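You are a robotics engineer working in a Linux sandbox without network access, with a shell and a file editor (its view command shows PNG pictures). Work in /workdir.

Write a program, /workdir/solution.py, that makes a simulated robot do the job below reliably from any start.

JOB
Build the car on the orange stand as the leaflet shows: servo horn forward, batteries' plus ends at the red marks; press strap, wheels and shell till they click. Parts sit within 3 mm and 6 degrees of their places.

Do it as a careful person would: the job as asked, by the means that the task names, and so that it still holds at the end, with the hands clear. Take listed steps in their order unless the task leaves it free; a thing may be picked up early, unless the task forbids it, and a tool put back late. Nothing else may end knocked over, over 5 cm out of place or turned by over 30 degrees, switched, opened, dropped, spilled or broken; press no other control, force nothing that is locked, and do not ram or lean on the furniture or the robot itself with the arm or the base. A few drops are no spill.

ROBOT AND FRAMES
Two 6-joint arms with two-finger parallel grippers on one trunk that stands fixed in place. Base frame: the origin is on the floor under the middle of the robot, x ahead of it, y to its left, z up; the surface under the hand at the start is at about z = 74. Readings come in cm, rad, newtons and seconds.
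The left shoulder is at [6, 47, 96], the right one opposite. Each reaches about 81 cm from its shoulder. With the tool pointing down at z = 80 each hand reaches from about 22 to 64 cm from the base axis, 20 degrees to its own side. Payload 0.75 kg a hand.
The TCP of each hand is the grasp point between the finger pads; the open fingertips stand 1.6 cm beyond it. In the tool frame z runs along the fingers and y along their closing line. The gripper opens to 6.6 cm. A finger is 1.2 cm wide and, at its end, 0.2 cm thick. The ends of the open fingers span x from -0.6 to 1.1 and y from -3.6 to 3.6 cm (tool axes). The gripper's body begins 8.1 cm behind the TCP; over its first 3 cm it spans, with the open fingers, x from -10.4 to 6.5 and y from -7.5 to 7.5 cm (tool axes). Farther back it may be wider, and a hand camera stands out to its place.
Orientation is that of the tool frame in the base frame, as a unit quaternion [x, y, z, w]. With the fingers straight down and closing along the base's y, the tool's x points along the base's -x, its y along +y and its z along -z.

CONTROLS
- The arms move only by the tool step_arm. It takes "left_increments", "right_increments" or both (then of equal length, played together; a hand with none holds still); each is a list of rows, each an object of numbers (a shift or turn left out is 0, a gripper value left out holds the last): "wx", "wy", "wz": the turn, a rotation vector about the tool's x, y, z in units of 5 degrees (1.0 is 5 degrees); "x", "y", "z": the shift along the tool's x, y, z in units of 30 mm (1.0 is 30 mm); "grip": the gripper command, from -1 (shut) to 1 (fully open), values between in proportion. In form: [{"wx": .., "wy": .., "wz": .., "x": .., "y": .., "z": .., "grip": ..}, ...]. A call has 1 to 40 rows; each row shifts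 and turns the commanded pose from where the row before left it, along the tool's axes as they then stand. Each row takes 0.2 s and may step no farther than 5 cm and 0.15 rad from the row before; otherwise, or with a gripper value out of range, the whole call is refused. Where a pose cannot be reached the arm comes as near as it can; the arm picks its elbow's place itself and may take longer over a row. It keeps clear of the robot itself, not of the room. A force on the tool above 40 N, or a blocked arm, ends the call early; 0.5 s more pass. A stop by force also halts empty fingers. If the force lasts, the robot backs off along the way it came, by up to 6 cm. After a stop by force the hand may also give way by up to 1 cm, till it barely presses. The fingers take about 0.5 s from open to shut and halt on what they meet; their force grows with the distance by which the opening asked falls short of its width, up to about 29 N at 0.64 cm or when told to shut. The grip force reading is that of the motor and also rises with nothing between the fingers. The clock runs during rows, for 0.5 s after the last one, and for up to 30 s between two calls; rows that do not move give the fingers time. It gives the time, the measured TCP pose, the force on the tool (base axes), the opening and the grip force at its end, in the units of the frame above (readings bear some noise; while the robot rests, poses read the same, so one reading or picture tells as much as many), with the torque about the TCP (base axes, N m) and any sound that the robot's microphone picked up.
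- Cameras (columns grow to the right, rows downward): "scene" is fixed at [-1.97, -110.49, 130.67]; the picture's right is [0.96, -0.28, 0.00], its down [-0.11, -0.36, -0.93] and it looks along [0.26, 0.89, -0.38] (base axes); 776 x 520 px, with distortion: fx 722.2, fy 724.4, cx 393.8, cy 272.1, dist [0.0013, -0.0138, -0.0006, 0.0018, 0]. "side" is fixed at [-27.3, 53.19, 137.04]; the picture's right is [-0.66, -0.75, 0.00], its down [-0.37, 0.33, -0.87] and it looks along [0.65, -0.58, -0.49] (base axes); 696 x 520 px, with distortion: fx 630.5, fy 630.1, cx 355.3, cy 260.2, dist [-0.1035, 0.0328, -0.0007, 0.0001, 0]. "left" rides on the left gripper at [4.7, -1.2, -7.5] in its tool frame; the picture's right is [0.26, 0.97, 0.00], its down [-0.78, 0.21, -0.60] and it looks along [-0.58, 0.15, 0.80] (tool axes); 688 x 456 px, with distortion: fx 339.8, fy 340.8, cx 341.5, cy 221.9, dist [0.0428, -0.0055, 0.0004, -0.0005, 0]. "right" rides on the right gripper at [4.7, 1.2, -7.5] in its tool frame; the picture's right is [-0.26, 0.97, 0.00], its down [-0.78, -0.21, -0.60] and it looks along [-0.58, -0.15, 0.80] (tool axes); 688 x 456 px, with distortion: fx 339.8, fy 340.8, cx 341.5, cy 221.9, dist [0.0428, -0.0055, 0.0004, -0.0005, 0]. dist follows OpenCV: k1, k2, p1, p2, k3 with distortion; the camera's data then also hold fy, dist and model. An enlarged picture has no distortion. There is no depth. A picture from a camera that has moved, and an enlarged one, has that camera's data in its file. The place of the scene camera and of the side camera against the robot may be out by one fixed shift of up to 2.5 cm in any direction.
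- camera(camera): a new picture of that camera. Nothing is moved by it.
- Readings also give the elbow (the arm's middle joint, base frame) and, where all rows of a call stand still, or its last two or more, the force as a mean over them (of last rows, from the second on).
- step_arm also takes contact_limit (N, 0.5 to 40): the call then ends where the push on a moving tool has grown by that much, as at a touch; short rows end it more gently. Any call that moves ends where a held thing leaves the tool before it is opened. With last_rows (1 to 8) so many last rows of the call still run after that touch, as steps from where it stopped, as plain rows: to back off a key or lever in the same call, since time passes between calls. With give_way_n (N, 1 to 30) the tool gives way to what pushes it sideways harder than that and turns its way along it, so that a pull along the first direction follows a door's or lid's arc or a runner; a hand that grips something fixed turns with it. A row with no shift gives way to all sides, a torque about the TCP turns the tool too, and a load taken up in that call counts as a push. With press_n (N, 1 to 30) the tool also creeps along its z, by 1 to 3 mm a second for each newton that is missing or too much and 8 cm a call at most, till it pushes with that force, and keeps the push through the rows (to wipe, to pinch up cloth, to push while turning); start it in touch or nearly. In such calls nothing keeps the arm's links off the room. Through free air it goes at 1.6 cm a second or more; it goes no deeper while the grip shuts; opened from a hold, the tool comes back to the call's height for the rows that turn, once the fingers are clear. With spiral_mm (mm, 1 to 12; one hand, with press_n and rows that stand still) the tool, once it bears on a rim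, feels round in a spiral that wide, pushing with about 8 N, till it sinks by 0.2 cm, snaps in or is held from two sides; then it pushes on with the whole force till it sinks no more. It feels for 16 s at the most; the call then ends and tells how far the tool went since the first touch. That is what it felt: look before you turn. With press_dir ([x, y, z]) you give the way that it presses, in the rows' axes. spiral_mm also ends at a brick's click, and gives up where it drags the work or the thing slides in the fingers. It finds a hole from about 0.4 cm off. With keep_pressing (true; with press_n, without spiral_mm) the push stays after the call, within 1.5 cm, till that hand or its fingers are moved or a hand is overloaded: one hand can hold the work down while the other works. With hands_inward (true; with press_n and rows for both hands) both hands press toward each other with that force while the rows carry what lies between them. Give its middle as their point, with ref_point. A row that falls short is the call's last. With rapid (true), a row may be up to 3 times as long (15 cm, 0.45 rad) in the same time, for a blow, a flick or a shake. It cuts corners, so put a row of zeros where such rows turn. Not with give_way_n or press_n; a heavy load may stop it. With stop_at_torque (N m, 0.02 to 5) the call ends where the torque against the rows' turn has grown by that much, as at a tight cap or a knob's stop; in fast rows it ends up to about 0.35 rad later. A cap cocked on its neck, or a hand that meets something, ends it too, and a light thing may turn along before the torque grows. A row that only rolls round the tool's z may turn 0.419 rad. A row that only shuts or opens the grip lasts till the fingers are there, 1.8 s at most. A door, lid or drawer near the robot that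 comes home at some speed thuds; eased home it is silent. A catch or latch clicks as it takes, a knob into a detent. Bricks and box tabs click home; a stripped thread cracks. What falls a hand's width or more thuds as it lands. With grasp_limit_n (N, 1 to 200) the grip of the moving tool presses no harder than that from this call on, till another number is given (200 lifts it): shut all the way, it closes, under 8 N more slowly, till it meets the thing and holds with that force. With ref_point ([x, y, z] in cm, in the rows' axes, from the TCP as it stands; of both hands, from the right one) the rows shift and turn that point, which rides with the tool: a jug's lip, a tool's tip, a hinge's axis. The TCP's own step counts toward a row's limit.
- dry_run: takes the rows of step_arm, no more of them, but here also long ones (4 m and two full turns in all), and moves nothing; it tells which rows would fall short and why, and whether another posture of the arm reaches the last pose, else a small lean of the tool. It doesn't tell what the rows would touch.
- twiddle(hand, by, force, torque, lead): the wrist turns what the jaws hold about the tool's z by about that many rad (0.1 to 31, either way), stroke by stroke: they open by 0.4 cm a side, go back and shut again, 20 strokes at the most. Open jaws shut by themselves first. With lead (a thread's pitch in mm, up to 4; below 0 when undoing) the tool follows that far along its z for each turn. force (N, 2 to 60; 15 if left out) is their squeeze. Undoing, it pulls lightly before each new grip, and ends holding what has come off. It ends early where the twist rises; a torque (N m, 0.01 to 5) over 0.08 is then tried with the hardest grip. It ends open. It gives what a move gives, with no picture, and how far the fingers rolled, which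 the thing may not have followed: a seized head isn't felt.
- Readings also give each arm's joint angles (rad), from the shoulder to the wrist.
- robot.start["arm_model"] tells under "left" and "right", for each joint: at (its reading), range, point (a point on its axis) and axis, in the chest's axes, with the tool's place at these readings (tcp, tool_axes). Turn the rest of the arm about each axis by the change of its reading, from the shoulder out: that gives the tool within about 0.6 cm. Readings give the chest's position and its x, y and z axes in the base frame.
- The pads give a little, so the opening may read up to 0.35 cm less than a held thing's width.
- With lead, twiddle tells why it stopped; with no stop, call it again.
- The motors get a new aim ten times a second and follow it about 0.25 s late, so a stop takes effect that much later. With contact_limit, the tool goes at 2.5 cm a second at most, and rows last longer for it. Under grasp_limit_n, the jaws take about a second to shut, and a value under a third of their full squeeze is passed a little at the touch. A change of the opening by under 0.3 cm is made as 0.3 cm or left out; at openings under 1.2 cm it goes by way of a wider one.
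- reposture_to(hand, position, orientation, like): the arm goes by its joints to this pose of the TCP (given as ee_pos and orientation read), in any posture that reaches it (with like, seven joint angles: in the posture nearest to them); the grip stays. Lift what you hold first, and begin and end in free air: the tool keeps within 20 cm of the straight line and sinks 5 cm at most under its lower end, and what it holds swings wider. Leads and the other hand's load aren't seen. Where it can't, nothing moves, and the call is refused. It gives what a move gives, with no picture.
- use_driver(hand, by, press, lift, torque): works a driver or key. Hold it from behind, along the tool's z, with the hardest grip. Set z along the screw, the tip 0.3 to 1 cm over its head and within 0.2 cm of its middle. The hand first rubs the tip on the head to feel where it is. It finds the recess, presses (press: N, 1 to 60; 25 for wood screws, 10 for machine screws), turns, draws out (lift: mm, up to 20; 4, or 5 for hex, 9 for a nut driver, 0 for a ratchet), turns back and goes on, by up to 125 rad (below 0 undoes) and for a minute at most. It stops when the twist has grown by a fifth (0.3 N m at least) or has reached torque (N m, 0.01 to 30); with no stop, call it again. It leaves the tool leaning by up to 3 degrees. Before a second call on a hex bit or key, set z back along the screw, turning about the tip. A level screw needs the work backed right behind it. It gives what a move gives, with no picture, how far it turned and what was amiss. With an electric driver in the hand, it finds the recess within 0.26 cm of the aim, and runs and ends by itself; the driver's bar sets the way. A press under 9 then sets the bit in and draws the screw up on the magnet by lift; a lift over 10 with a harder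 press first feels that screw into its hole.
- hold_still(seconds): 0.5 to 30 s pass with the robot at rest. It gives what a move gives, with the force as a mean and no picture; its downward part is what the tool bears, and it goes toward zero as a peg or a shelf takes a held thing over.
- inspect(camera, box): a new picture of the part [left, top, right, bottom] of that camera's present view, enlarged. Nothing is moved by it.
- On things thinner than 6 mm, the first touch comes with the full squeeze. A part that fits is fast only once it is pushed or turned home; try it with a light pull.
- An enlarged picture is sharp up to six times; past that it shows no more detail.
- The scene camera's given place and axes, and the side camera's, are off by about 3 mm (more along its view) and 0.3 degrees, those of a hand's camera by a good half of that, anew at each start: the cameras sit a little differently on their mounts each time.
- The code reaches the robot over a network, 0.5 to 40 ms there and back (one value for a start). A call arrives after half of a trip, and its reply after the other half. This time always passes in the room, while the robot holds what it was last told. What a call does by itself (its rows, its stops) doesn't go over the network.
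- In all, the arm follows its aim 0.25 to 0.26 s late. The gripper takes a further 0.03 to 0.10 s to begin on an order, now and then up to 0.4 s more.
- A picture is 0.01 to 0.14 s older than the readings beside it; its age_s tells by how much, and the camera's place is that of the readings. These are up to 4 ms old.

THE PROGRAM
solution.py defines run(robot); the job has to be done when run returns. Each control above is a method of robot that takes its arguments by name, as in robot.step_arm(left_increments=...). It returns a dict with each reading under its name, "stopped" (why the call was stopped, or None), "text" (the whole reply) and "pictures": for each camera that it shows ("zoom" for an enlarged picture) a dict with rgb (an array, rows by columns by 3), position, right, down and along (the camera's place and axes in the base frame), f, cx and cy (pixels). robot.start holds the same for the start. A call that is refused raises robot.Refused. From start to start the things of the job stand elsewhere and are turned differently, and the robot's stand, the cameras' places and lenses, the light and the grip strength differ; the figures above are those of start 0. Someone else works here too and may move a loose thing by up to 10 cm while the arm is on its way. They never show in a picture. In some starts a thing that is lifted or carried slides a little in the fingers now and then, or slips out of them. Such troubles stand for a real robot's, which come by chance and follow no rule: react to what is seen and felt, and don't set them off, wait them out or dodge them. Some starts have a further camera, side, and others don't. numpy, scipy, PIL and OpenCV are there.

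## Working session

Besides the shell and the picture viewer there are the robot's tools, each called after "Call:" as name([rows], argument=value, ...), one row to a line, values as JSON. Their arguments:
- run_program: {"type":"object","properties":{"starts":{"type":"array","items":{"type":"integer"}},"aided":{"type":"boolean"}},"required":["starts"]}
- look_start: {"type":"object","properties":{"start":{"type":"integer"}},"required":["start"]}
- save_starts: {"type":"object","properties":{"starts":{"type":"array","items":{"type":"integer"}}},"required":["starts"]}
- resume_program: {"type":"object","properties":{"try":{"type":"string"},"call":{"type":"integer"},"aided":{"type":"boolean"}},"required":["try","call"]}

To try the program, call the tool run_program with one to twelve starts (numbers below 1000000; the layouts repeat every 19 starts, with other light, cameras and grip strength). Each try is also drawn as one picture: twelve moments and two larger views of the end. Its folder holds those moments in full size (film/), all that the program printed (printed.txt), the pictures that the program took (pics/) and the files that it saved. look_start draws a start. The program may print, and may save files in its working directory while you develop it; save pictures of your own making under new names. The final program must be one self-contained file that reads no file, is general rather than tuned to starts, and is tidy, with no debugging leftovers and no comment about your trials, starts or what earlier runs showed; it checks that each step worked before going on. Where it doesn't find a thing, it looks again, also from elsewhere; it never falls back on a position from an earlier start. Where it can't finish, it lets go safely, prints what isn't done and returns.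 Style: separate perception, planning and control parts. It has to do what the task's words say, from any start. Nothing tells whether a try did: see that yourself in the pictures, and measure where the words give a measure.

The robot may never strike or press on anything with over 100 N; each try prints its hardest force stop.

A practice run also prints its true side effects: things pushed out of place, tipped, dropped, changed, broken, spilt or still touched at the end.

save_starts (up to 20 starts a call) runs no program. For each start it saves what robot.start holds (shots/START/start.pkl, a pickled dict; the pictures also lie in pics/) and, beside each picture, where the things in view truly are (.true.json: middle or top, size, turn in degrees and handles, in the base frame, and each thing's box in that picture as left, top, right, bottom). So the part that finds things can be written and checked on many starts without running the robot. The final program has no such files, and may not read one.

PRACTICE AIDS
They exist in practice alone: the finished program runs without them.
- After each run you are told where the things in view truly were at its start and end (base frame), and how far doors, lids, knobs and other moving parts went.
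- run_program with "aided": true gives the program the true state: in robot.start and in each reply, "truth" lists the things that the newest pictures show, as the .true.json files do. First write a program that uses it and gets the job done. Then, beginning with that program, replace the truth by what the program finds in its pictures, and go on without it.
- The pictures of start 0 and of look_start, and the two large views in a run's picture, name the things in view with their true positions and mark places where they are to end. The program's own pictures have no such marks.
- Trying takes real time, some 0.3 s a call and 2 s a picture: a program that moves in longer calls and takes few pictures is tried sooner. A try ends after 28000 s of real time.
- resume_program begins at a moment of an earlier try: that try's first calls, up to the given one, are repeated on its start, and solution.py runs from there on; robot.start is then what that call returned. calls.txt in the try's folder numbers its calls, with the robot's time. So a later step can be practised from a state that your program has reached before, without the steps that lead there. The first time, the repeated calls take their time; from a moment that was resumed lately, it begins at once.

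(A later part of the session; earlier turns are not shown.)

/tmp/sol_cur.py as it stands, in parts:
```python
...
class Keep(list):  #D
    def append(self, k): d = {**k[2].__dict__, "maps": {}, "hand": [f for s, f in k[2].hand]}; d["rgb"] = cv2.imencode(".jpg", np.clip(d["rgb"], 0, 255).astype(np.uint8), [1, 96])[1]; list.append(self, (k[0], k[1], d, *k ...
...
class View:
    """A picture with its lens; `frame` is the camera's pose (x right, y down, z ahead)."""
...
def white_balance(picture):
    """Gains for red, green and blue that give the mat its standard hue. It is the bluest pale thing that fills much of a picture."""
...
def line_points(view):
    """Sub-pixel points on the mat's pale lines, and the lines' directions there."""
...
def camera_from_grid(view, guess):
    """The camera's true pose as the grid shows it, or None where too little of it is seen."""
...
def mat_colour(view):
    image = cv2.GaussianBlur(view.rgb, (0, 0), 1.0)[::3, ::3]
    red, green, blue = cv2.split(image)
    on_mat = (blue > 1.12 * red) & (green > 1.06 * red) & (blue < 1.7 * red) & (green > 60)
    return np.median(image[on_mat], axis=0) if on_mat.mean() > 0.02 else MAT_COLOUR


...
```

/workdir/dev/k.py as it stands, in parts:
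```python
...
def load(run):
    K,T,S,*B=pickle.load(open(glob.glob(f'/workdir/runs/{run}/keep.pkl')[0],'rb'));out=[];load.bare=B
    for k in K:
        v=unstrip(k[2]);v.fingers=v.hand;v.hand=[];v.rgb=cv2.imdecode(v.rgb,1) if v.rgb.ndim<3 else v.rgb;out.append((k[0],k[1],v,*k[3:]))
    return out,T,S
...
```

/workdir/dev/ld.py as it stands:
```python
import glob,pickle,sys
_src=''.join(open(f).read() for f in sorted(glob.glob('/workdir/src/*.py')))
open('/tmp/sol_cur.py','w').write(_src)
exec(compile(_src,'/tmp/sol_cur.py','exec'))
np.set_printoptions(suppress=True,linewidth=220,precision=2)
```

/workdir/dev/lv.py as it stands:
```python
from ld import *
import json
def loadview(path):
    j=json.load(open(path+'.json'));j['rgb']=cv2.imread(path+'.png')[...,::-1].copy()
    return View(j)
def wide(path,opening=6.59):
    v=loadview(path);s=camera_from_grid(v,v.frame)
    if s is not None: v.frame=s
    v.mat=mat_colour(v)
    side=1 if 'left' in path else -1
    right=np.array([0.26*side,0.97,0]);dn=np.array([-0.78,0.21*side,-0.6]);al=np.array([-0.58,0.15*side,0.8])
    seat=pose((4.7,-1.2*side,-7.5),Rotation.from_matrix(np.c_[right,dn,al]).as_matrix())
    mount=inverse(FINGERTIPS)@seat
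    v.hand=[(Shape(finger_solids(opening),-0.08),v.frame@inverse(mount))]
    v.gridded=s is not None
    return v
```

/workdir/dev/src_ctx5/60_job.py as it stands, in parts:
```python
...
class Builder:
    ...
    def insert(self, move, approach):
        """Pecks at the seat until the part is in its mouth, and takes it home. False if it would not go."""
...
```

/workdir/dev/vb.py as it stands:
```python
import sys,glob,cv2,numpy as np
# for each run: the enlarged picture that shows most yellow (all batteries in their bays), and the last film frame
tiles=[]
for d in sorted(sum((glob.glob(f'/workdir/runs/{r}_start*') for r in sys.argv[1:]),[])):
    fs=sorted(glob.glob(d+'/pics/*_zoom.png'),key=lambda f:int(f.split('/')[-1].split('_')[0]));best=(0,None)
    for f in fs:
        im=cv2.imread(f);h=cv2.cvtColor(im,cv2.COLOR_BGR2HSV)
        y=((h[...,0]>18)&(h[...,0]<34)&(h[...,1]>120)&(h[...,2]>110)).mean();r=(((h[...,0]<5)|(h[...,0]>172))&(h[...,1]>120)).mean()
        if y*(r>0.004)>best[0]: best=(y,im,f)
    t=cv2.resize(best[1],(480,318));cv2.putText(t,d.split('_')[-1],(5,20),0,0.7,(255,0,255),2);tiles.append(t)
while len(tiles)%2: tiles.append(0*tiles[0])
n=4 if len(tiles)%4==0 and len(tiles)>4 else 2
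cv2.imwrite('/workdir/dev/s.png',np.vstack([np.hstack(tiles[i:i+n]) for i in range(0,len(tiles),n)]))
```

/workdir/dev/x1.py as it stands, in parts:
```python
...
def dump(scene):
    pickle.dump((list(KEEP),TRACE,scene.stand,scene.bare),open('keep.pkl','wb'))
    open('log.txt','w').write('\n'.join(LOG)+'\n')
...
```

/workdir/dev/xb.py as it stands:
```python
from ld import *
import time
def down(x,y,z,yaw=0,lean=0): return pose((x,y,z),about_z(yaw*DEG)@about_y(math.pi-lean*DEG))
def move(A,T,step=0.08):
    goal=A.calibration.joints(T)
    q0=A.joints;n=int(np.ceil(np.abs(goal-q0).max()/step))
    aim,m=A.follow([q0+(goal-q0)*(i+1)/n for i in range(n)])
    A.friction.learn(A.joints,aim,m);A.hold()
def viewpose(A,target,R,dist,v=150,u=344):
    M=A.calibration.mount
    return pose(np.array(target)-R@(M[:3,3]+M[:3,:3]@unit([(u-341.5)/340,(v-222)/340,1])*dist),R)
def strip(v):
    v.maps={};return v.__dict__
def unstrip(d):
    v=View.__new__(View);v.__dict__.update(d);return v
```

Call:
save_starts(starts=[1080,1081,1082,1083,1084,1085,1086,1087,1088,1089,1090,1091,1092,1093,1094,1095,1096,1097,1098,1099])

```text
shots/1080: start.pkl, pics/000_scene.true.json, pics/000_right.true.json, pics/000_left.true.json, pics/000_side.true.json
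shots/1081: start.pkl, pics/000_scene.true.json, pics/000_right.true.json, pics/000_left.true.json, pics/000_side.true.json
shots/1082: start.pkl, pics/000_scene.true.json, pics/000_right.true.json, pics/000_left.true.json, pics/000_side.true.json
shots/1083: start.pkl, pics/000_scene.true.json, pics/000_right.true.json, pics/000_left.true.json, pics/000_side.true.json
shots/1084: start.pkl, pics/000_scene.true.json, pics/000_right.true.json, pics/000_left.true.json, pics/000_side.true.json
shots/1085: start.pkl, pics/000_scene.true.json, pics/000_right.true.json, pics/000_left.true.json, pics/000_side.true.json
shots/1086: start.pkl, pics/000_scene.true.json, pics/000_right.true.json, pics/000_left.true.json, pics/000_side.true.json
shots/1087: start.pkl, pics/000_scene.true.json, pics/000_right.true.json, pics/000_left.true.json, pics/000_side.true.json
shots/1088: start.pkl, pics/000_scene.true.json, pics/000_right.true.json, pics/000_left.true.json, pics/000_side.true.json
shots/1089: start.pkl, pics/000_scene.true.json, pics/000_right.true.json, pics/000_left.true.json, pics/000_side.true.json
shots/1090: start.pkl, pics/000_scene.true.json, pics/000_right.true.json, pics/000_left.true.json, pics/000_side.true.json
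shots/1091: start.pkl, pics/000_scene.true.json, pics/000_right.true.json, pics/000_left.true.json, pics/000_side.true.json
shots/1092: start.pkl, pics/000_scene.true.json, pics/000_right.true.json, pics/000_left.true.json, pics/000_side.true.json
shots/1093: start.pkl, pics/000_scene.true.json, pics/000_right.true.json, pics/000_left.true.json, pics/000_side.true.json
shots/1094: start.pkl, pics/000_scene.true.json, pics/000_right.true.json, pics/000_left.true.json, pics/000_side.true.json
shots/1095: start.pkl, pics/000_scene.true.json, pics/000_right.true.json, pics/000_left.true.json, pics/000_side.true.json
shots/1096: start.pkl, pics/000_scene.true.json, pics/000_right.true.json, pics/000_left.true.json, pics/000_side.true.json
shots/1097: start.pkl, pics/000_scene.true.json, pics/000_right.true.json, pics/000_left.true.json, pics/000_side.true.json
shots/1098: start.pkl, pics/000_scene.true.json, pics/000_right.true.json, pics/000_left.true.json, pics/000_side.true.json
shots/1099: start.pkl, pics/000_scene.true.json, pics/000_right.true.json, pics/000_left.true.json, pics/000_side.true.json
```

Call:
save_starts(starts=[1100,1101,1102,1103,1104,1105,1106,1107,1108,1109,1110,1111,1112,1113,1114,1115,1116,1117,1118,1119])

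```text
shots/1100: start.pkl, pics/000_scene.true.json, pics/000_right.true.json, pics/000_left.true.json, pics/000_side.true.json
shots/1101: start.pkl, pics/000_scene.true.json, pics/000_right.true.json, pics/000_left.true.json, pics/000_side.true.json
shots/1102: start.pkl, pics/000_scene.true.json, pics/000_right.true.json, pics/000_left.true.json, pics/000_side.true.json
shots/1103: start.pkl, pics/000_scene.true.json, pics/000_right.true.json, pics/000_left.true.json, pics/000_side.true.json
shots/1104: start.pkl, pics/000_scene.true.json, pics/000_right.true.json, pics/000_left.true.json, pics/000_side.true.json
shots/1105: start.pkl, pics/000_scene.true.json, pics/000_right.true.json, pics/000_left.true.json, pics/000_side.true.json
shots/1106: start.pkl, pics/000_scene.true.json, pics/000_right.true.json, pics/000_left.true.json, pics/000_side.true.json
shots/1107: start.pkl, pics/000_scene.true.json, pics/000_right.true.json, pics/000_left.true.json, pics/000_side.true.json
shots/1108: start.pkl, pics/000_scene.true.json, pics/000_right.true.json, pics/000_left.true.json, pics/000_side.true.json
shots/1109: start.pkl, pics/000_scene.true.json, pics/000_right.true.json, pics/000_left.true.json, pics/000_side.true.json
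shots/1110: start.pkl, pics/000_scene.true.json, pics/000_right.true.json, pics/000_left.true.json, pics/000_side.true.json
shots/1111: start.pkl, pics/000_scene.true.json, pics/000_right.true.json, pics/000_left.true.json, pics/000_side.true.json
shots/1112: start.pkl, pics/000_scene.true.json, pics/000_right.true.json, pics/000_left.true.json, pics/000_side.true.json
shots/1113: start.pkl, pics/000_scene.true.json, pics/000_right.true.json, pics/000_left.true.json, pics/000_side.true.json
shots/1114: start.pkl, pics/000_scene.true.json, pics/000_right.true.json, pics/000_left.true.json, pics/000_side.true.json
shots/1115: start.pkl, pics/000_scene.true.json, pics/000_right.true.json, pics/000_left.true.json, pics/000_side.true.json
shots/1116: start.pkl, pics/000_scene.true.json, pics/000_right.true.json, pics/000_left.true.json, pics/000_side.true.json
shots/1117: start.pkl, pics/000_scene.true.json, pics/000_right.true.json, pics/000_left.true.json, pics/000_side.true.json
shots/1118: start.pkl, pics/000_scene.true.json, pics/000_right.true.json, pics/000_left.true.json, pics/000_side.true.json
shots/1119: start.pkl, pics/000_scene.true.json, pics/000_right.true.json, pics/000_left.true.json, pics/000_side.true.json
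```

Call:
save_starts(starts=[1120,1121,1122,1123,1124,1125,1126,1127,1128,1129,1130,1131,1132,1133,1134,1135,1136,1137,1138,1139])

```text
shots/1120: start.pkl, pics/000_scene.true.json, pics/000_right.true.json, pics/000_left.true.json, pics/000_side.true.json
shots/1121: start.pkl, pics/000_scene.true.json, pics/000_right.true.json, pics/000_left.true.json, pics/000_side.true.json
shots/1122: start.pkl, pics/000_scene.true.json, pics/000_right.true.json, pics/000_left.true.json, pics/000_side.true.json
shots/1123: start.pkl, pics/000_scene.true.json, pics/000_right.true.json, pics/000_left.true.json, pics/000_side.true.json
shots/1124: start.pkl, pics/000_scene.true.json, pics/000_right.true.json, pics/000_left.true.json, pics/000_side.true.json
shots/1125: start.pkl, pics/000_scene.true.json, pics/000_right.true.json, pics/000_left.true.json, pics/000_side.true.json
shots/1126: start.pkl, pics/000_scene.true.json, pics/000_right.true.json, pics/000_left.true.json, pics/000_side.true.json
shots/1127: start.pkl, pics/000_scene.true.json, pics/000_right.true.json, pics/000_left.true.json, pics/000_side.true.json
shots/1128: start.pkl, pics/000_scene.true.json, pics/000_right.true.json, pics/000_left.true.json, pics/000_side.true.json
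shots/1129: start.pkl, pics/000_scene.true.json, pics/000_right.true.json, pics/000_left.true.json, pics/000_side.true.json
shots/1130: start.pkl, pics/000_scene.true.json, pics/000_right.true.json, pics/000_left.true.json, pics/000_side.true.json
shots/1131: start.pkl, pics/000_scene.true.json, pics/000_right.true.json, pics/000_left.true.json, pics/000_side.true.json
shots/1132: start.pkl, pics/000_scene.true.json, pics/000_right.true.json, pics/000_left.true.json, pics/000_side.true.json
shots/1133: start.pkl, pics/000_scene.true.json, pics/000_right.true.json, pics/000_left.true.json, pics/000_side.true.json
shots/1134: start.pkl, pics/000_scene.true.json, pics/000_right.true.json, pics/000_left.true.json, pics/000_side.true.json
shots/1135: start.pkl, pics/000_scene.true.json, pics/000_right.true.json, pics/000_left.true.json, pics/000_side.true.json
shots/1136: start.pkl, pics/000_scene.true.json, pics/000_right.true.json, pics/000_left.true.json, pics/000_side.true.json
shots/1137: start.pkl, pics/000_scene.true.json, pics/000_right.true.json, pics/000_left.true.json, pics/000_side.true.json
shots/1138: start.pkl, pics/000_scene.true.json, pics/000_right.true.json, pics/000_left.true.json, pics/000_side.true.json
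shots/1139: start.pkl, pics/000_scene.true.json, pics/000_right.true.json, pics/000_left.true.json, pics/000_side.true.json
```

Call:
save_starts(starts=[1140,1141,1142,1143,1144,1145,1146,1147,1148,1149,1150,1151,1152,1153,1154,1155,1156,1157,1158,1159])

```text
shots/1140: start.pkl, pics/000_scene.true.json, pics/000_right.true.json, pics/000_left.true.json, pics/000_side.true.json
shots/1141: start.pkl, pics/000_scene.true.json, pics/000_right.true.json, pics/000_left.true.json, pics/000_side.true.json
shots/1142: start.pkl, pics/000_scene.true.json, pics/000_right.true.json, pics/000_left.true.json, pics/000_side.true.json
shots/1143: start.pkl, pics/000_scene.true.json, pics/000_right.true.json, pics/000_left.true.json, pics/000_side.true.json
shots/1144: start.pkl, pics/000_scene.true.json, pics/000_right.true.json, pics/000_left.true.json, pics/000_side.true.json
shots/1145: start.pkl, pics/000_scene.true.json, pics/000_right.true.json, pics/000_left.true.json, pics/000_side.true.json
shots/1146: start.pkl, pics/000_scene.true.json, pics/000_right.true.json, pics/000_left.true.json, pics/000_side.true.json
shots/1147: start.pkl, pics/000_scene.true.json, pics/000_right.true.json, pics/000_left.true.json, pics/000_side.true.json
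shots/1148: start.pkl, pics/000_scene.true.json, pics/000_right.true.json, pics/000_left.true.json, pics/000_side.true.json
shots/1149: start.pkl, pics/000_scene.true.json, pics/000_right.true.json, pics/000_left.true.json, pics/000_side.true.json
shots/1150: start.pkl, pics/000_scene.true.json, pics/000_right.true.json, pics/000_left.true.json, pics/000_side.true.json
shots/1151: start.pkl, pics/000_scene.true.json, pics/000_right.true.json, pics/000_left.true.json, pics/000_side.true.json
shots/1152: start.pkl, pics/000_scene.true.json, pics/000_right.true.json, pics/000_left.true.json, pics/000_side.true.json
shots/1153: start.pkl, pics/000_scene.true.json, pics/000_right.true.json, pics/000_left.true.json, pics/000_side.true.json
shots/1154: start.pkl, pics/000_scene.true.json, pics/000_right.true.json, pics/000_left.true.json, pics/000_side.true.json
shots/1155: start.pkl, pics/000_scene.true.json, pics/000_right.true.json, pics/000_left.true.json, pics/000_side.true.json
shots/1156: start.pkl, pics/000_scene.true.json, pics/000_right.true.json, pics/000_left.true.json, pics/000_side.true.json
shots/1157: start.pkl, pics/000_scene.true.json, pics/000_right.true.json, pics/000_left.true.json, pics/000_side.true.json
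shots/1158: start.pkl, pics/000_scene.true.json, pics/000_right.true.json, pics/000_left.true.json, pics/000_side.true.json
shots/1159: start.pkl, pics/000_scene.true.json, pics/000_right.true.json, pics/000_left.true.json, pics/000_side.true.json
```

```bash
cd /workdir/dev; cat > e2.py <<'E'
from lv import *
import os
seen={}
for d in sorted(glob.glob('/workdir/runs/*_start*'))+sorted(glob.glob('/workdir/shots/*')):
    n=d.split('start')[-1].split('/')[-1]
    for s in('left','right'):
        f=d+f'/pics/000_{s}'
        if os.path.exists(f+'.png') and (int(n),s) not in seen: seen[int(n),s]=f
rows=[];keys=[]
for k,f in seen.items():
    j=json.load(open(f+'.json'));j['rgb']=cv2.imread(f+'.png')[...,::-1].copy()
    b=white_balance(j);v=View(j,None,b);m=mat_colour(v);g=camera_from_grid(v,v.frame)
    r,gr,bl=cv2.split(cv2.GaussianBlur(v.rgb,(0,0),2));on=(bl>1.15*r)&(bl<1.5*r)&(gr>60);on=cv2.erode(on.astype(np.uint8),np.ones((9,9)))>0
    grey=v.rgb[...,1];noise=np.median(np.abs(grey-cv2.medianBlur(grey,3))[on]) if on.any() else 0
    d=(j['rgb'][...,0].astype(float)-j['rgb'][...,2]);noise=1.48*np.median(np.abs(cv2.Laplacian(grey,-1,ksize=1))[on])/4.47
    # sharpness: steepest finger edges
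    g1=np.hypot(*np.gradient(cv2.GaussianBlur(grey,(0,0),.5)));g2=np.hypot(*np.gradient(cv2.GaussianBlur(grey,(0,0),3)));e=g2>np.percentile(g2,99)
    sharp=np.percentile(g1[e],90)/np.percentile(g2[e],90)
    clip=(j['rgb'].max(2)[on]>=254).mean()
    rows.append((b[0],b[2],m[1],noise/m[1]*100,sharp,clip,len(line_points(v)[0]),g is not None,m[2]/m[0]));keys.append(k)
a=np.array(rows,float);pickle.dump((a,keys,seen),open('/tmp/cams.pkl','wb'))
names='gainR gainB bright noise% sharp clip lines grid br'.split()
print(len(a));print(names);print(np.percentile(a,[0,1,10,50,90,99,100],axis=0))
for c,n in enumerate(names[:7]):
    o=np.argsort(a[:,c]);print(n,'low',[(*keys[i],round(float(a[i,c]),2)) for i in o[:5]]);print(n,'high',[(*keys[i],round(float(a[i,c]),2)) for i in o[-5:]])
E
T=560 ./r e2.py
```

```text
512
['gainR', 'gainB', 'bright', 'noise%', 'sharp', 'clip', 'lines', 'grid', 'br']
[[   0.87    0.92  111.46    0.33    2.3     0.   2948.      0.      1.28]
 [   0.94    0.93  133.55    0.44    2.37    0.   4284.14    0.      1.29]
 [   0.97    0.96  149.86    0.55    2.55    0.   5725.4     0.      1.3 ]
 [   1.01    1.    171.68    0.8     3.13    0.   7019.      1.      1.3 ]
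 [   1.06    1.05  199.17    1.23    3.68    0.02 8028.2     1.      1.31]
 [   1.09    1.08  223.27    1.53    3.98    0.18 8750.03    1.      1.31]
 [   1.12    1.11  237.19    1.95    4.1     0.47 9002.      1.      1.31]]
gainR low [(1023, 'right', 0.87), (207, 'left', 0.89), (1103, 'right', 0.9), (1111, 'right', 0.92), (1127, 'right', 0.93)]
gainR high [(1070, 'right', 1.1), (1123, 'right', 1.11), (1091, 'right', 1.11), (1143, 'left', 1.11), (194, 'right', 1.12)]
gainB low [(183, 'right', 0.92), (1114, 'right', 0.93), (1123, 'right', 0.93), (1048, 'right', 0.93), (1024, 'right', 0.93)]
gainB high [(116, 'left', 1.08), (1103, 'right', 1.09), (1023, 'right', 1.09), (207, 'left', 1.1), (157, 'left', 1.11)]
bright low [(1032, 'right', 111.46), (1064, 'right', 130.82), (159, 'right', 131.01), (1040, 'left', 131.35), (9, 'left', 132.49)]
bright high [(105, 'left', 223.98), (116, 'right', 224.55), (1072, 'right', 227.99), (116, 'left', 234.64), (1027, 'right', 237.19)]
noise% low [(165, 'left', 0.33), (106, 'right', 0.39), (1096, 'right', 0.4), (1116, 'right', 0.41), (1027, 'right', 0.42)]
noise% high [(1107, 'right', 1.55), (1099, 'left', 1.56), (1037, 'right', 1.57), (120, 'right', 1.67), (1013, 'right', 1.95)]
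sharp low [(165, 'left', 2.3), (127, 'left', 2.3), (177, 'right', 2.33), (1155, 'left', 2.34), (1028, 'left', 2.36)]
sharp high [(185, 'right', 4.0), (1140, 'left', 4.03), (1011, 'right', 4.05), (1048, 'left', 4.06), (177, 'left', 4.1)]
clip low [(1013, 'right', 0.0), (1091, 'right', 0.0), (1092, 'left', 0.0), (1092, 'right', 0.0), (1016, 'right', 0.0)]
clip high [(116, 'left', 0.2), (1038, 'right', 0.22), (1094, 'left', 0.24), (183, 'left', 0.34), (1027, 'right', 0.47)]
lines low [(11, 'left', 2948.0), (1008, 'left', 3883.0), (1065, 'right', 3890.0), (1084, 'right', 3903.0), (1032, 'right', 4101.0)]
lines high [(1094, 'left', 8832.0), (1060, 'right', 8874.0), (1147, 'left', 8963.0), (1139, 'right', 8977.0), (1044, 'left', 9002.0)]
```

```bash
cd /workdir; cat > solution.py <<'E'
import sys; sys.path.insert(0,'/workdir/dev')
from x1 import run
E
cat dev/sm.py
```

```text
import sys,glob,re
for d in sorted(glob.glob(f'/workdir/runs/{sys.argv[1]}_start*'),key=lambda d:int(d.split('start')[1])):
    try: L=open(d+'/log.txt').read().split('\n')
    except Exception: print(d,'no log');continue
    out=[];
    for l in L:
        if l.startswith('##'):
            w=l.split();i=w.index('from');out.append(' '+(w[1][:3] if w[2] not in('strap','servo','shell') else w[2][:3])+w[i-2][0].upper()+('' if w[i-1]=='True' else '~'))
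        elif l.startswith('!!'): out.append('['+re.sub(r'^!! \w+ (the )?','',l)[:22]+' @'+l.split()[-1]+']')
        elif l.startswith('    peck'): out.append('p')
        elif l.startswith('    laid'): out.append('l')
        elif l.startswith('  hold'): out.append('h')
        elif l.startswith('  grasp'): out.append('g')
        elif l.startswith('    pull'): out.append('u')
        elif l.startswith('    stop'): out.append('S')
        elif 'Traceback' in l: out.append(' CRASH')
    print(d.split('start')[1],''.join(out).replace('gh',':'))
```

Call:
run_program(starts=[1023,1032,1027,1013], aided=true)

```text
start 1023: the program ran to its end; ended at 1240 s after 719 calls; force stops 0; side effects: none; picture: runs/070_start1023/film.png
truly, at the start (base frame, cm): club motor middle [39.8, -19.7, 74.8], turned -104.0 degrees; steering servo middle [36.3, -2.2, 74.9], turned 102.0 degrees; race battery middle [43.5, -24.6, 74.9], turned 90.0 degrees; race battery middle [43.5, -28.8, 74.9], turned 90.0 degrees; race battery middle [43.5, -33.0, 74.9], turned 90.0 degrees; race battery middle [43.5, -37.2, 74.9], turned 90.0 degrees; motor strap middle [39.9, 10.4, 74.6], turned 33.0 degrees; race wheel middle [29.5, -24.7, 75.6], turned 0.0 degrees; race wheel middle [29.5, -29.3, 75.6], turned 0.0 degrees; race wheel middle [29.5, 9.3, 75.6], turned 180.0 degrees; race wheel middle [29.5, 4.7, 75.6], turned 180.0 degrees; blue body shell middle [37.6, 24.3, 75.9], turned 156.0 degrees; model car leaflet middle [56.4, -10.0, 88.3], turned -90.0 degrees
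truly, at the end (base frame, cm): club motor middle [42.1, -10.0, 80.0], turned -180.0 degrees; steering servo middle [34.0, -10.0, 80.2], turned 90.0 degrees; race battery middle [37.8, -9.3, 79.8], turned -90.0 degrees; race battery middle [37.7, -10.6, 79.8], turned 90.0 degrees; race battery middle [37.7, -7.9, 79.8], turned 90.0 degrees; race battery middle [37.8, -12.1, 79.8], turned -90.0 degrees; motor strap middle [41.8, -10.0, 80.4], turned -90.0 degrees; race wheel middle [34.1, -13.0, 80.0], turned 0.0 degrees; race wheel middle [43.5, -13.0, 80.0], turned 0.0 degrees; race wheel middle [43.5, -7.0, 80.0], turned -180.0 degrees; race wheel middle [34.1, -7.0, 80.0], turned 180.0 degrees; blue body shell middle [38.7, -10.0, 81.1], turned 90.0 degrees; white paint pot middle [53.8, -57.8, 76.2], turned -87.0 degrees; green paint pot middle [53.0, -63.0, 76.2], turned -85.0 degrees; red paint pot middle [58.5, -55.5, 76.2], turned -110.0 degrees; blue paint pot middle [59.2, -60.0, 76.2], turned -115.0 degrees
Setback at the front left wheel: the wheel does not go in
The car is built.
time 632 sim 1239.6 moves 15 setbacks 1 MB 304

start 1032: the program ran to its end; ended at 957 s after 540 calls; force stops 0; side effects: none; picture: runs/070_start1032/film.png
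truly, at the start (base frame, cm): club motor middle [29.3, -9.3, 74.8], turned 150.0 degrees; steering servo middle [36.9, -4.7, 74.9], turned -153.0 degrees; race battery middle [43.5, -29.6, 74.9], turned 90.0 degrees; race battery middle [43.5, -33.8, 74.9], turned 90.0 degrees; race battery middle [43.5, -38.0, 74.9], turned 90.0 degrees; race battery middle [43.5, -42.2, 74.9], turned 90.0 degrees; motor strap middle [45.0, -23.0, 74.6], turned -62.0 degrees; race wheel middle [29.5, -29.7, 75.6], turned 0.0 degrees; race wheel middle [29.5, -34.3, 75.6], turned 0.0 degrees; race wheel middle [29.5, 4.3, 75.6], turned -180.0 degrees; race wheel middle [29.5, -0.3, 75.6], turned -180.0 degrees; blue body shell middle [37.2, 14.9, 75.9], turned -127.0 degrees; model car leaflet middle [55.8, -8.6, 88.3], turned -90.0 degrees; white paint pot middle [53.8, -62.8, 76.2], turned -87.0 degrees; red paint pot middle [58.5, -60.5, 76.2], turned -110.0 degrees; green paint pot middle [53.0, -68.0, 76.2], turned -85.0 degrees
truly, at the end (base frame, cm): club motor middle [42.1, -15.0, 80.0], turned 180.0 degrees; steering servo middle [34.0, -15.0, 80.2], turned 90.0 degrees; race battery middle [37.7, -12.9, 79.8], turned 90.0 degrees; race battery middle [37.8, -15.7, 79.8], turned 90.0 degrees; race battery middle [37.8, -14.3, 79.8], turned -90.0 degrees; race battery middle [37.8, -17.0, 79.8], turned -90.0 degrees; motor strap middle [41.8, -15.0, 80.4], turned -90.0 degrees; race wheel middle [34.1, -18.0, 80.0], turned 0.0 degrees; race wheel middle [43.5, -18.0, 80.0], turned 0.0 degrees; race wheel middle [43.5, -12.0, 80.0], turned -180.0 degrees; race wheel middle [34.1, -12.0, 80.0], turned -180.0 degrees; blue body shell middle [38.7, -15.0, 81.1], turned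 90.0 degrees; white paint pot middle [53.8, -62.8, 76.2], turned -87.0 degrees; green paint pot middle [53.0, -68.0, 76.2], turned -85.0 degrees; red paint pot middle [58.5, -60.5, 76.2], turned -110.0 degrees; blue paint pot middle [59.2, -65.0, 76.2], turned -115.0 degrees
Setback at the battery in bay 1: the battery has moved
The car is built.
time 513 sim 957.1 moves 14 setbacks 1 MB 292

start 1027: the program ran to its end; ended at 1266 s after 682 calls; force stops 4, the hardest at 40 N; side effects: none; picture: runs/070_start1027/film.png
truly, at the start (base frame, cm): club motor middle [48.4, 16.8, 74.8], turned -90.0 degrees; steering servo middle [49.4, -0.9, 74.9], turned -79.0 degrees; race battery middle [58.5, -29.6, 74.9], turned 90.0 degrees; race battery middle [58.5, -33.8, 74.9], turned 90.0 degrees; race battery middle [58.5, -38.0, 74.9], turned 90.0 degrees; race battery middle [58.5, -42.2, 74.9], turned 90.0 degrees; motor strap middle [62.2, 11.7, 74.6], turned 51.0 degrees; race wheel middle [44.5, -29.7, 75.6], turned 0.0 degrees; race wheel middle [44.5, -34.3, 75.6], turned 0.0 degrees; race wheel middle [44.5, 4.3, 75.6], turned -180.0 degrees; race wheel middle [44.5, -0.3, 75.6], turned -180.0 degrees; blue body shell middle [53.3, 27.0, 75.9], turned -73.0 degrees; model car leaflet middle [70.7, -19.7, 88.3], turned -88.0 degrees
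truly, at the end (base frame, cm): club motor middle [57.2, -15.0, 80.0], turned -180.0 degrees; steering servo middle [49.1, -15.0, 80.2], turned 90.0 degrees; race battery middle [52.7, -12.9, 79.8], turned 90.0 degrees; race battery middle [52.7, -15.6, 79.8], turned 90.0 degrees; race battery middle [52.7, -17.0, 79.8], turned -90.0 degrees; race battery middle [52.8, -14.3, 79.8], turned -90.0 degrees; motor strap middle [56.8, -15.0, 80.4], turned -90.0 degrees; race wheel middle [49.1, -18.0, 80.0], turned 0.0 degrees; race wheel middle [58.5, -18.0, 80.0], turned 0.0 degrees; race wheel middle [58.5, -12.0, 80.0], turned -180.0 degrees; race wheel middle [49.1, -12.0, 80.0], turned -180.0 degrees; blue body shell middle [53.7, -15.0, 81.1], turned 90.0 degrees
Setback at the battery in bay 1: the battery has moved
The car is built.
time 669 sim 1265.8 moves 17 setbacks 1 MB 314

start 1013: the program ran to its end; ended at 849 s after 490 calls; force stops 0; side effects: none; picture: runs/070_start1013/film.png
truly, at the start (base frame, cm): club motor middle [29.3, -9.3, 74.8], turned 150.0 degrees; steering servo middle [36.9, -4.7, 74.9], turned -153.0 degrees; race battery middle [43.5, -29.6, 74.9], turned 90.0 degrees; race battery middle [43.5, -33.8, 74.9], turned 90.0 degrees; race battery middle [43.5, -38.0, 74.9], turned 90.0 degrees; race battery middle [43.5, -42.2, 74.9], turned 90.0 degrees; motor strap middle [45.0, -23.0, 74.6], turned -62.0 degrees; race wheel middle [29.5, -29.7, 75.6], turned 0.0 degrees; race wheel middle [29.5, -34.3, 75.6], turned 0.0 degrees; race wheel middle [29.5, 4.3, 75.6], turned 180.0 degrees; race wheel middle [29.5, -0.3, 75.6], turned 180.0 degrees; blue body shell middle [37.2, 14.9, 75.9], turned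 -127.0 degrees; model car leaflet middle [55.8, -8.6, 88.3], turned -90.0 degrees
truly, at the end (base frame, cm): club motor middle [42.2, -15.0, 80.0], turned 180.0 degrees; steering servo middle [34.0, -15.0, 80.2], turned 90.0 degrees; race battery middle [37.7, -12.9, 79.8], turned 90.0 degrees; race battery middle [37.7, -15.7, 79.8], turned 90.0 degrees; race battery middle [37.8, -14.3, 79.8], turned -91.0 degrees; race battery middle [37.8, -17.0, 79.8], turned -90.0 degrees; motor strap middle [41.8, -15.0, 80.4], turned -90.0 degrees; race wheel middle [34.1, -18.0, 80.0], turned 0.0 degrees; race wheel middle [43.5, -18.0, 80.0], turned 0.0 degrees; race wheel middle [43.5, -12.0, 80.0], turned -180.0 degrees; race wheel middle [34.1, -12.0, 80.0], turned 180.0 degrees; blue body shell middle [38.7, -15.0, 81.1], turned 90.0 degrees; white paint pot middle [53.8, -62.8, 76.2], turned -87.0 degrees; red paint pot middle [58.5, -60.5, 76.2], turned -110.0 degrees; green paint pot middle [53.0, -68.0, 76.2], turned -85.0 degrees; blue paint pot middle [59.2, -65.0, 76.2], turned -115.0 degrees
The car is built.
time 483 sim 849.0 moves 13 setbacks 0 MB 287
```

```bash
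cd /workdir; cat solution.py; python dev/sm.py 070; for s in 1032 1027; do echo == $s; grep -n -B4 -A3 "^!!" runs/070_start$s/log.txt | cut -c1-170; done; grep -n -B3 -A2 "    stop" runs/070_start1027/log.txt | cut -c1-220; python dev/vb.py 070
```

```text
import sys; sys.path.insert(0,'/workdir/dev')
from x1 import run
1013  motR:l strR:pup serR:p batR:l batR:l batR:l batR:l froR:p reaR:p froR:p reaR:p sheL~: sheR:p
1023  motR:l strL~: strR:pupupupuhpupupupuhp serR:p batR:ll batR:ll batR:l batR:l froR:[wheel does not go in c @406]h froR:p reaR:p froR:p reaR:p sheL~: sheR:p
1027  motL~: motR:l strL~: strR:pSupSpSupSuhp serR~: serR:p batR[battery has moved call @213] batR:l batR:lhll batR:l batR:l froR:p reaR:p froR:p reaR:p sheL~: sheR:p
1032  motR:l strR:p serR:p batR[battery has moved call @110] batR:l batR:l batR:l batR:l froR:p reaR:p froR:p reaR:p sheL~: sheR:p
== 1032
86-  stand [ 0.03  0.02 -0.01] 0.07 0.87 [0.63 0.41 0.5  0.41 0.46]
87-  seated steering servo [-0.04 -0.02 -0.01] 0.09 0.96 0.64 1.00 [(-15.0, 80.2, 0)]
88-## battery in bay 1 right True from [ 43.33 -29.59  74.92] to [ 38.05 -17.06  80.3 ] cost 0.24 call 109
89-   see battery [ 44.04 -29.63  74.92] yaw 0 up 1.00  0.88 0.80 1.00
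90:!! Setback the battery has moved call 110
91-## battery in bay 1 right True from [ 44.24 -42.17  74.92] to [ 38.05 -17.06  80.3 ] cost 0.40 call 111
92-   see battery [ 44.1  -42.21  74.92] yaw 0 up 1.00  0.95 0.78 1.00
93-    settle [-0.   -0.02 -0.04]
== 1027
156-  stand [ 0.06  0.03 -0.  ] 0.02 0.85 [0.6  0.4  0.48 0.4  0.44]
157-  seated steering servo [-0.    0.03 -0.02] 0.10 0.95 0.73 1.00 [(-15.0, 80.2, 0)]
158-## battery in bay 1 right True from [ 57.18 -42.19  74.92] to [ 52.05 -17.05  80.3 ] cost 0.60 call 212
159-   see battery [ 58.05 -42.2   74.92] yaw 0 up 1.00  0.86 0.81 1.00
160:!! Setback the battery has moved call 213
161-## battery in bay 1 right True from [ 58.05 -38.    74.92] to [ 52.05 -17.05  80.3 ] cost 2.35 call 214
162-   see battery [ 58.11 -38.04  74.92] yaw 0 up 1.00  0.96 0.64 1.00
163-    settle [-0.1 -0.   0. ]
93-    press 14 [-0.03 -0.08  0.14] [4.9, 2.9, 18.1] 
94-    press 17 [-0.04 -0.08  0.14] [18.9, 11.1, 21.9] 
95-    press 20 [-0.04 -0.09  0.14] [11.7, 6.6, 23.0] 
96:    stop stopped in row 3 (right hand): the force on the tool passed its limit at 40 N (the readings are from after the stop); the commanded pose is now the measured one
97-    press 24 [ 0.02 -0.05  0.34] [-9.5, -5.5, -1.6] 
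98-    pull [0.11 0.05 1.34]
--
103-    press 14 [ 0.   -0.1   0.16] [-1.7, -0.7, 16.7] 
104-    press 17 [ 0.01 -0.09  0.17] [1.7, 0.6, 19.1] 
105-    press 20 [ 0.01 -0.09  0.16] [-1.8, -2.5, 20.2] 
106:    stop stopped in row 3 (right hand): the force on the tool passed its limit at 40 N (the readings are from after the stop); the commanded pose is now the measured one
107-    press 24 [-0.   -0.04  0.32] [-8.4, -5.7, -1.6] 
108-    peck [ 0.05 -0.01  0.3 ] [array([ 0.07, -0.  ,  0.23]), array([0.09, 0.03, 0.1 ])]
--
112-    press 14 [-0.03 -0.07  0.16] [17.9, 11.6, 19.7] 
113-    press 17 [-0.01 -0.07  0.16] [2.9, 0.8, 19.6] 
114-    press 20 [-0.01 -0.08  0.16] [6.0, 4.3, 23.0] 
115:    stop stopped in row 3 (right hand): the force on the tool passed its limit at 40 N (the readings are from after the stop); the commanded pose is now the measured one
116-    press 24 [-0.   -0.03  0.22] [19.6, 14.3, 1.9] 
117-    pull [0.05 0.06 0.94]
--
122-    press 14 [-0.01 -0.11  0.17] [5.9, 3.6, 16.8] 
123-    press 17 [-0.01 -0.1   0.17] [11.4, 7.3, 21.2] 
124-    press 20 [-0.   -0.11  0.17] [2.7, 0.9, 21.1] 
125:    stop stopped in row 3 (right hand): the force on the tool passed its limit at 40 N (the readings are from after the stop); the commanded pose is now the measured one
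126-    press 24 [ 0.04 -0.04  0.26] [18.0, 12.1, 2.1] 
127-    pull [0.08 0.02 0.95]
```

View /workdir/dev/s.png

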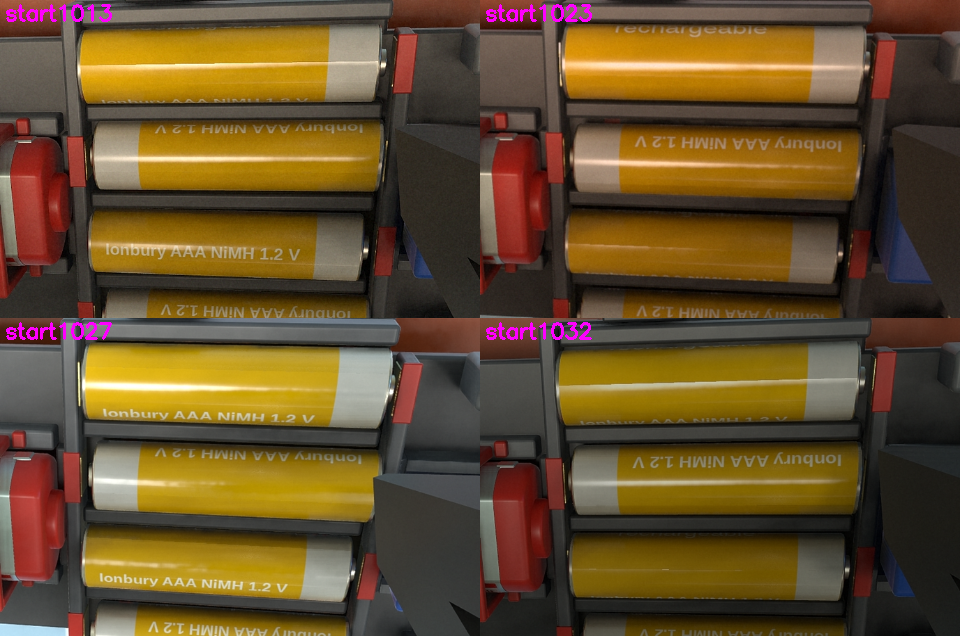

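```bash
cd /workdir; for s in 1023 1027; do echo == $s; awk '/^## motor strap/{f=1} /^## steering/{f=0} f' runs/070_start$s/log.txt | grep -v "settle\|route\|press 8\|press 11\|press 14\|press 17" | cut -c1-150; done; echo; awk '/^## front left/{f=1} /^## rear left/{f=0} f' runs/070_start1023/log.txt | cut -c1-150
```

```text
== 1023
## motor strap left False from [40.49  9.13 74.63] to [28.   -1.5  74.64] cost 2.64 call 46
   see strap [40.36  9.42 74.63] yaw -57 up 1.00  0.84 0.86 1.00
  grasp 2.37 2.43 from 4.23 [-0.02  0.03 -0.02]
  hold [-0.09  0.    0.01] [-0.09  1.57 -0.54] 0.81 0.80 0.95
## motor strap right True from [28.   -1.5  74.64] to [ 42.31 -11.    80.42] cost 0.60 call 65
   see strap [27.84 -1.58 74.63] yaw 90 up 1.00  0.97 0.85 1.00
  grasp 2.38 2.43 from 4.23 [0.13 0.1  0.05]
  hold [-0.08 -0.01  0.06] [ 0.98 -0.51 -0.14] 0.93 0.91 0.95
  stand [0.01 0.01 0.03] 0.12 0.91 [0.68 0.4  0.39 0.46 0.35]
  room 0.17 0.08
    peck [-0.03 -0.02  0.16] [array([ 0.02,  0.04, -0.04]), array([ 0.  , -0.09, -0.13])]
    push [-0.06 -0.04 -0.06] [2.5, 2.8, 6.9] 
    press 20 [-0.03 -0.03 -0.08] [12.1, 10.8, 24.6] 
    press 24 [-0.03 -0.04 -0.08] [6.8, 7.4, 25.9] 
    pull [-0.04 -0.04  0.72]
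    peck [-0.05 -0.01  0.14] [array([ 0.  , -0.09, -0.13]), array([ 0.14,  0.04, -0.05])]
    push [-0.04 -0.08 -0.03] [2.5, 2.1, 6.8] 
    press 20 [-0.03 -0.08 -0.06] [4.1, 3.6, 20.5] 
    press 24 [-0.03 -0.09 -0.07] [11.1, 12.0, 24.4] 
    pull [-0.13 -0.1   0.75]
    peck [-0.01 -0.01  0.09] [array([ 0.14,  0.04, -0.05]), array([0.11, 0.11, 0.06])]
    push [ 0.   -0.05 -0.03] [2.3, 1.4, 7.6] 
    press 20 [-0.   -0.06 -0.05] [11.9, 11.0, 24.8] 
    press 24 [-0.01 -0.06 -0.05] [1.1, 1.6, 23.3] 
    pull [-0.18 -0.16  0.47]
    peck [-0.06 -0.03  0.19] [array([0.11, 0.11, 0.06]), array([ 0.04, -0.04,  0.03])]
    push [-0.04 -0.07 -0.02] [0.5, 1.5, 6.0] 
    press 20 [-0.02 -0.08 -0.06] [12.9, 11.9, 22.7] 
    press 24 [-0.02 -0.09 -0.07] [13.9, 14.0, 26.7] 
    pull [-0.05 -0.05  0.66]
  hold [ 0.    0.   -0.01] [0.01 0.24 0.38] 0.94 0.91 0.96
  stand [-0.01  0.03  0.02] 0.21 0.91 [0.63 0.38 0.39 0.43 0.37]
  room 0.16 0.08
    peck [ 0.05 -0.02  0.18] [array([-0.01,  0.  , -0.14]), array([-0.02,  0.03, -0.  ])]
    push [-0.04 -0.05  0.  ] [-7.2, -6.6, 3.3] 
    press 20 [-0.03 -0.06 -0.04] [-5.6, -4.4, 17.4] 
    press 24 [-0.02 -0.06 -0.04] [0.6, 0.5, 21.8] 
    pull [-0.01 -0.02  0.74]
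    peck [-0.22  0.05  0.08] [array([-0.02,  0.03, -0.  ]), array([-0.09,  0.01, -0.11])]
    push [-0.26  0.01  0.01] [1.2, 1.1, 7.6] 
    press 20 [-0.3  -0.03 -0.02] [6.5, 7.2, 20.4] 
    press 24 [-0.3  -0.04 -0.03] [7.3, 8.3, 23.9] 
    pull [-0.43 -0.18  0.4 ]
    peck [-0.09 -0.11  0.22] [array([-0.09,  0.01, -0.11]), array([ 0.16,  0.02, -0.04])]
    push [-0.06 -0.08  0.11] [1.1, 3.3, 3.9] 
    press 20 [-0.04 -0.07 -0.02] [-1.4, 0.4, 18.8] 
    press 24 [-0.03 -0.07 -0.03] [4.1, 4.8, 23.2] 
    pull [-0.18 -0.16  0.48]
    peck [-0.02  0.05  0.09] [array([ 0.16,  0.02, -0.04]), array([ 0.03, -0.06, -0.14])]
    push [-0.04 -0.01 -0.04] [-8.2, -8.3, 5.6] 
    press 20 [-0.02 -0.03 -0.05] [-7.0, -5.9, 18.7] 
    press 24 [-0.02 -0.03 -0.06] [3.3, 4.9, 24.8] 
    pull [-0.12 -0.12  0.67]
  hold [ 0.05  0.01 -0.1 ] [-0.    1.35 -0.31] 0.91 0.91 0.96
  stand [ 0.01 -0.01  0.01] 0.12 0.89 [0.65 0.41 0.38 0.45 0.37]
  room 0.12 0.08
    peck [-0.03  0.08  0.31] [array([0.03, 0.13, 0.03]), array([-0.04, -0.03,  0.09])]
    push [-0.07 -0.01  0.07] [2.7, 1.6, 6.7] 
== 1027
## motor strap left False from [61.67 11.66 74.63] to [39.5   0.   74.64] cost 10.89 call 64
   see strap [61.69 11.65 74.64] yaw -38 up 1.00  1.00 0.67 1.00
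  grasp 2.37 2.43 from 4.23 [ 0.2  -0.08 -0.02]
  hold [0.13 0.01 0.01] [-1.55 -0.85 -0.88] 0.91 0.92 0.95
## motor strap right True from [39.5   0.   74.64] to [ 56.31 -14.99  80.4 ] cost 2.81 call 84
   see strap [39.4   0.01 74.63] yaw 89 up 1.00  1.00 0.89 1.00
  grasp 2.37 2.43 from 4.23 [ 0.07 -0.01 -0.01]
  hold [ 0.09  0.01 -0.07] [0.76 7.26 0.5 ] 0.84 0.94 0.96
  stand [-0.02  0.    0.03] -0.00 0.86 [0.62 0.41 0.35 0.4  0.4 ]
  room 0.17 4.15
    peck [-0.01 -0.04  0.34] [array([0.06, 0.07, 0.13]), array([0.13, 0.04, 0.24])]
    push [ 0.01 -0.04  0.15] [12.7, 8.1, 11.3] 
    press 20 [-0.04 -0.09  0.14] [11.7, 6.6, 23.0] 
    stop stopped in row 3 (right hand): the force on the tool passed its limit at 40 N (the readings are from after the stop); the commanded pose is n
    press 24 [ 0.02 -0.05  0.34] [-9.5, -5.5, -1.6] 
    pull [0.11 0.05 1.34]
    peck [ 0.03 -0.05  0.21] [array([0.13, 0.04, 0.24]), array([ 0.07, -0.  ,  0.23])]
    push [ 0.01 -0.07  0.18] [3.3, 2.5, 10.7] 
    press 20 [ 0.01 -0.09  0.16] [-1.8, -2.5, 20.2] 
    stop stopped in row 3 (right hand): the force on the tool passed its limit at 40 N (the readings are from after the stop); the commanded pose is n
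    press 24 [-0.   -0.04  0.32] [-8.4, -5.7, -1.6] 
    peck [ 0.05 -0.01  0.3 ] [array([ 0.07, -0.  ,  0.23]), array([0.09, 0.03, 0.1 ])]
    push [-0.   -0.03  0.19] [5.3, 4.0, 10.5] 
    press 20 [-0.01 -0.08  0.16] [6.0, 4.3, 23.0] 
    stop stopped in row 3 (right hand): the force on the tool passed its limit at 40 N (the readings are from after the stop); the commanded pose is n
    press 24 [-0.   -0.03  0.22] [19.6, 14.3, 1.9] 
    pull [0.05 0.06 0.94]
    peck [-0.03 -0.05  0.31] [array([0.09, 0.03, 0.1 ]), array([0.21, 0.15, 0.48])]
    push [ 0.01 -0.07  0.2 ] [17.1, 12.7, 11.3] 
    press 20 [-0.   -0.11  0.17] [2.7, 0.9, 21.1] 
    stop stopped in row 3 (right hand): the force on the tool passed its limit at 40 N (the readings are from after the stop); the commanded pose is n
    press 24 [ 0.04 -0.04  0.26] [18.0, 12.1, 2.1] 
    pull [0.08 0.02 0.95]
  hold [-0.06 -0.   -0.01] [-0.56 -8.21 -0.08] 0.92 0.92 0.95
  stand [-0.02 -0.01  0.02] -0.03 0.85 [0.62 0.43 0.3  0.42 0.34]
  room 0.19 1.66
    peck [0.03 0.02 0.19] [array([0.04, 0.08, 0.06]), array([0.01, 0.06, 0.01])]
    push [0.04 0.02 0.15] [13.1, 8.5, 11.9] 

## front left wheel right True from [ 29.99 -25.65  75.63] to [ 34.57 -14.02  80.08] cost 1.36 call 391
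   see wheel [ 29.98 -25.71  75.63] yaw 179 up 1.00  0.97 0.99 1.00
   spokes 1.39 4.45 40
    settle [-0.06 -0.15 -0.15]
    settle [-0.07  0.   -0.12]
    settle [-0.06 -0.07 -0.08]
    settle [ 0.06  0.12 -0.08]
  grasp 2.39 2.48 from 4.28 [ 0.07  0.11 -0.09]
  route 4 9 [77.8 77.8 77.8 77.8 77.8 79.6 81.5 81.5 81.5]
  hold [ 0.01 -0.01 -0.25] [0.04 0.88 0.14] 0.97 0.74 0.99
   spokes 0.92 4.87 40
  stand [-0.02  0.06 -0.05] 0.29 0.74 [0.51 0.32 0.36 0.35 0.36]
  room 0.10 0.32
!! Setback the wheel does not go in call 406
  route 2 6 [81.4 80.5 79.7 78.9 78.2 77.5]
  hold [ 0.02  0.   -0.01] [0.15 0.98 0.05] 0.96 0.97 1.00
   spokes 1.32 5.00 40
    settle [-0.17 -0.07 -0.24]
    settle [ 0.   -0.09  0.02]
    settle [ 0.   -0.1   0.02]
## front left wheel right True from [ 29.98 -25.71  75.63] to [ 34.56 -14.    80.06] cost 1.36 call 418
   see wheel [ 30.15 -25.66  75.62] yaw -179 up 1.00  0.95 0.99 1.00
   spokes 1.42 5.00 40
    settle [ 0.06 -0.13 -0.01]
    settle [0.   0.03 0.08]
    settle [0.   0.02 0.08]
  grasp 2.39 2.48 from 4.28 [0.   0.03 0.08]
  route 4 9 [77.4 77.4 77.4 77.4 77.4 79.3 81.3 81.3 81.3]
  hold [-0.02 -0.02  0.04] [0.03 0.22 0.7 ] 0.95 0.79 0.99
   spokes 0.86 4.78 40
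  stand [-0.    0.03 -0.04] 0.39 0.77 [0.58 0.36 0.4  0.37 0.36]
  room 0.21 0.31
    peck [ 0.04 -0.45 -0.03] [array([0.25, 0.04, 0.03]), array([0.17, 0.04, 0.03])]
    push [ 0.04 -0.05  0.03] [0.4, -2.1, 0.9] 
    press 8 [ 0.04 -0.03  0.03] [-4.0, -12.8, 1.5] 
    press 11 [-0.02  0.09 -0.01] [-5.5, -16.7, 3.6] snap
```

```bash
cd /workdir; for r in 041 044 045 046 047 048 049 050 051 052 056 061; do python dev/sm.py $r 2>/dev/null | awk '{o=$1; for(i=2;i<=NF;i++) if ($i ~ /^str/ && $i !~ /~/) o=o" "$i; printf "%s | ", o}'; done; echo
```

```text
134 strR:p | 137 strR:p | 140 strL:p | 148 strR:p | 153 strR:pupupupSuhp | 154 strR:p | 162 strR:p | 164 strR:p | 155 strR:p | 156 strR:p | 157 strR:p | 158 strR:p | 159 strL:p | 160 | 161 strL:p | 163 strR:p | 160 strR:p | 165 strR:p | 166 strR:p | 167 strR:p | 171 strR:p | 172 strR:pupupupuhp | 173 strR:p | 174 strR:p | 171 strR:p | 173 strR:p | 175 strR:p | 176 strR:p | 177 strR:p | 178 strL:p | 179 strR:p | 180 strL:p | 181 strR:p | 182 strR:p | 183 strR:p | 184 strR:p | 185 strR:p | 186 strR:p | 187 strR:pupup | 188 strL:p | 4 strR:p | 102 strL:p | 106 strR:p | 129 strR:p | 204 strR:p | 207 strL:p | 
```

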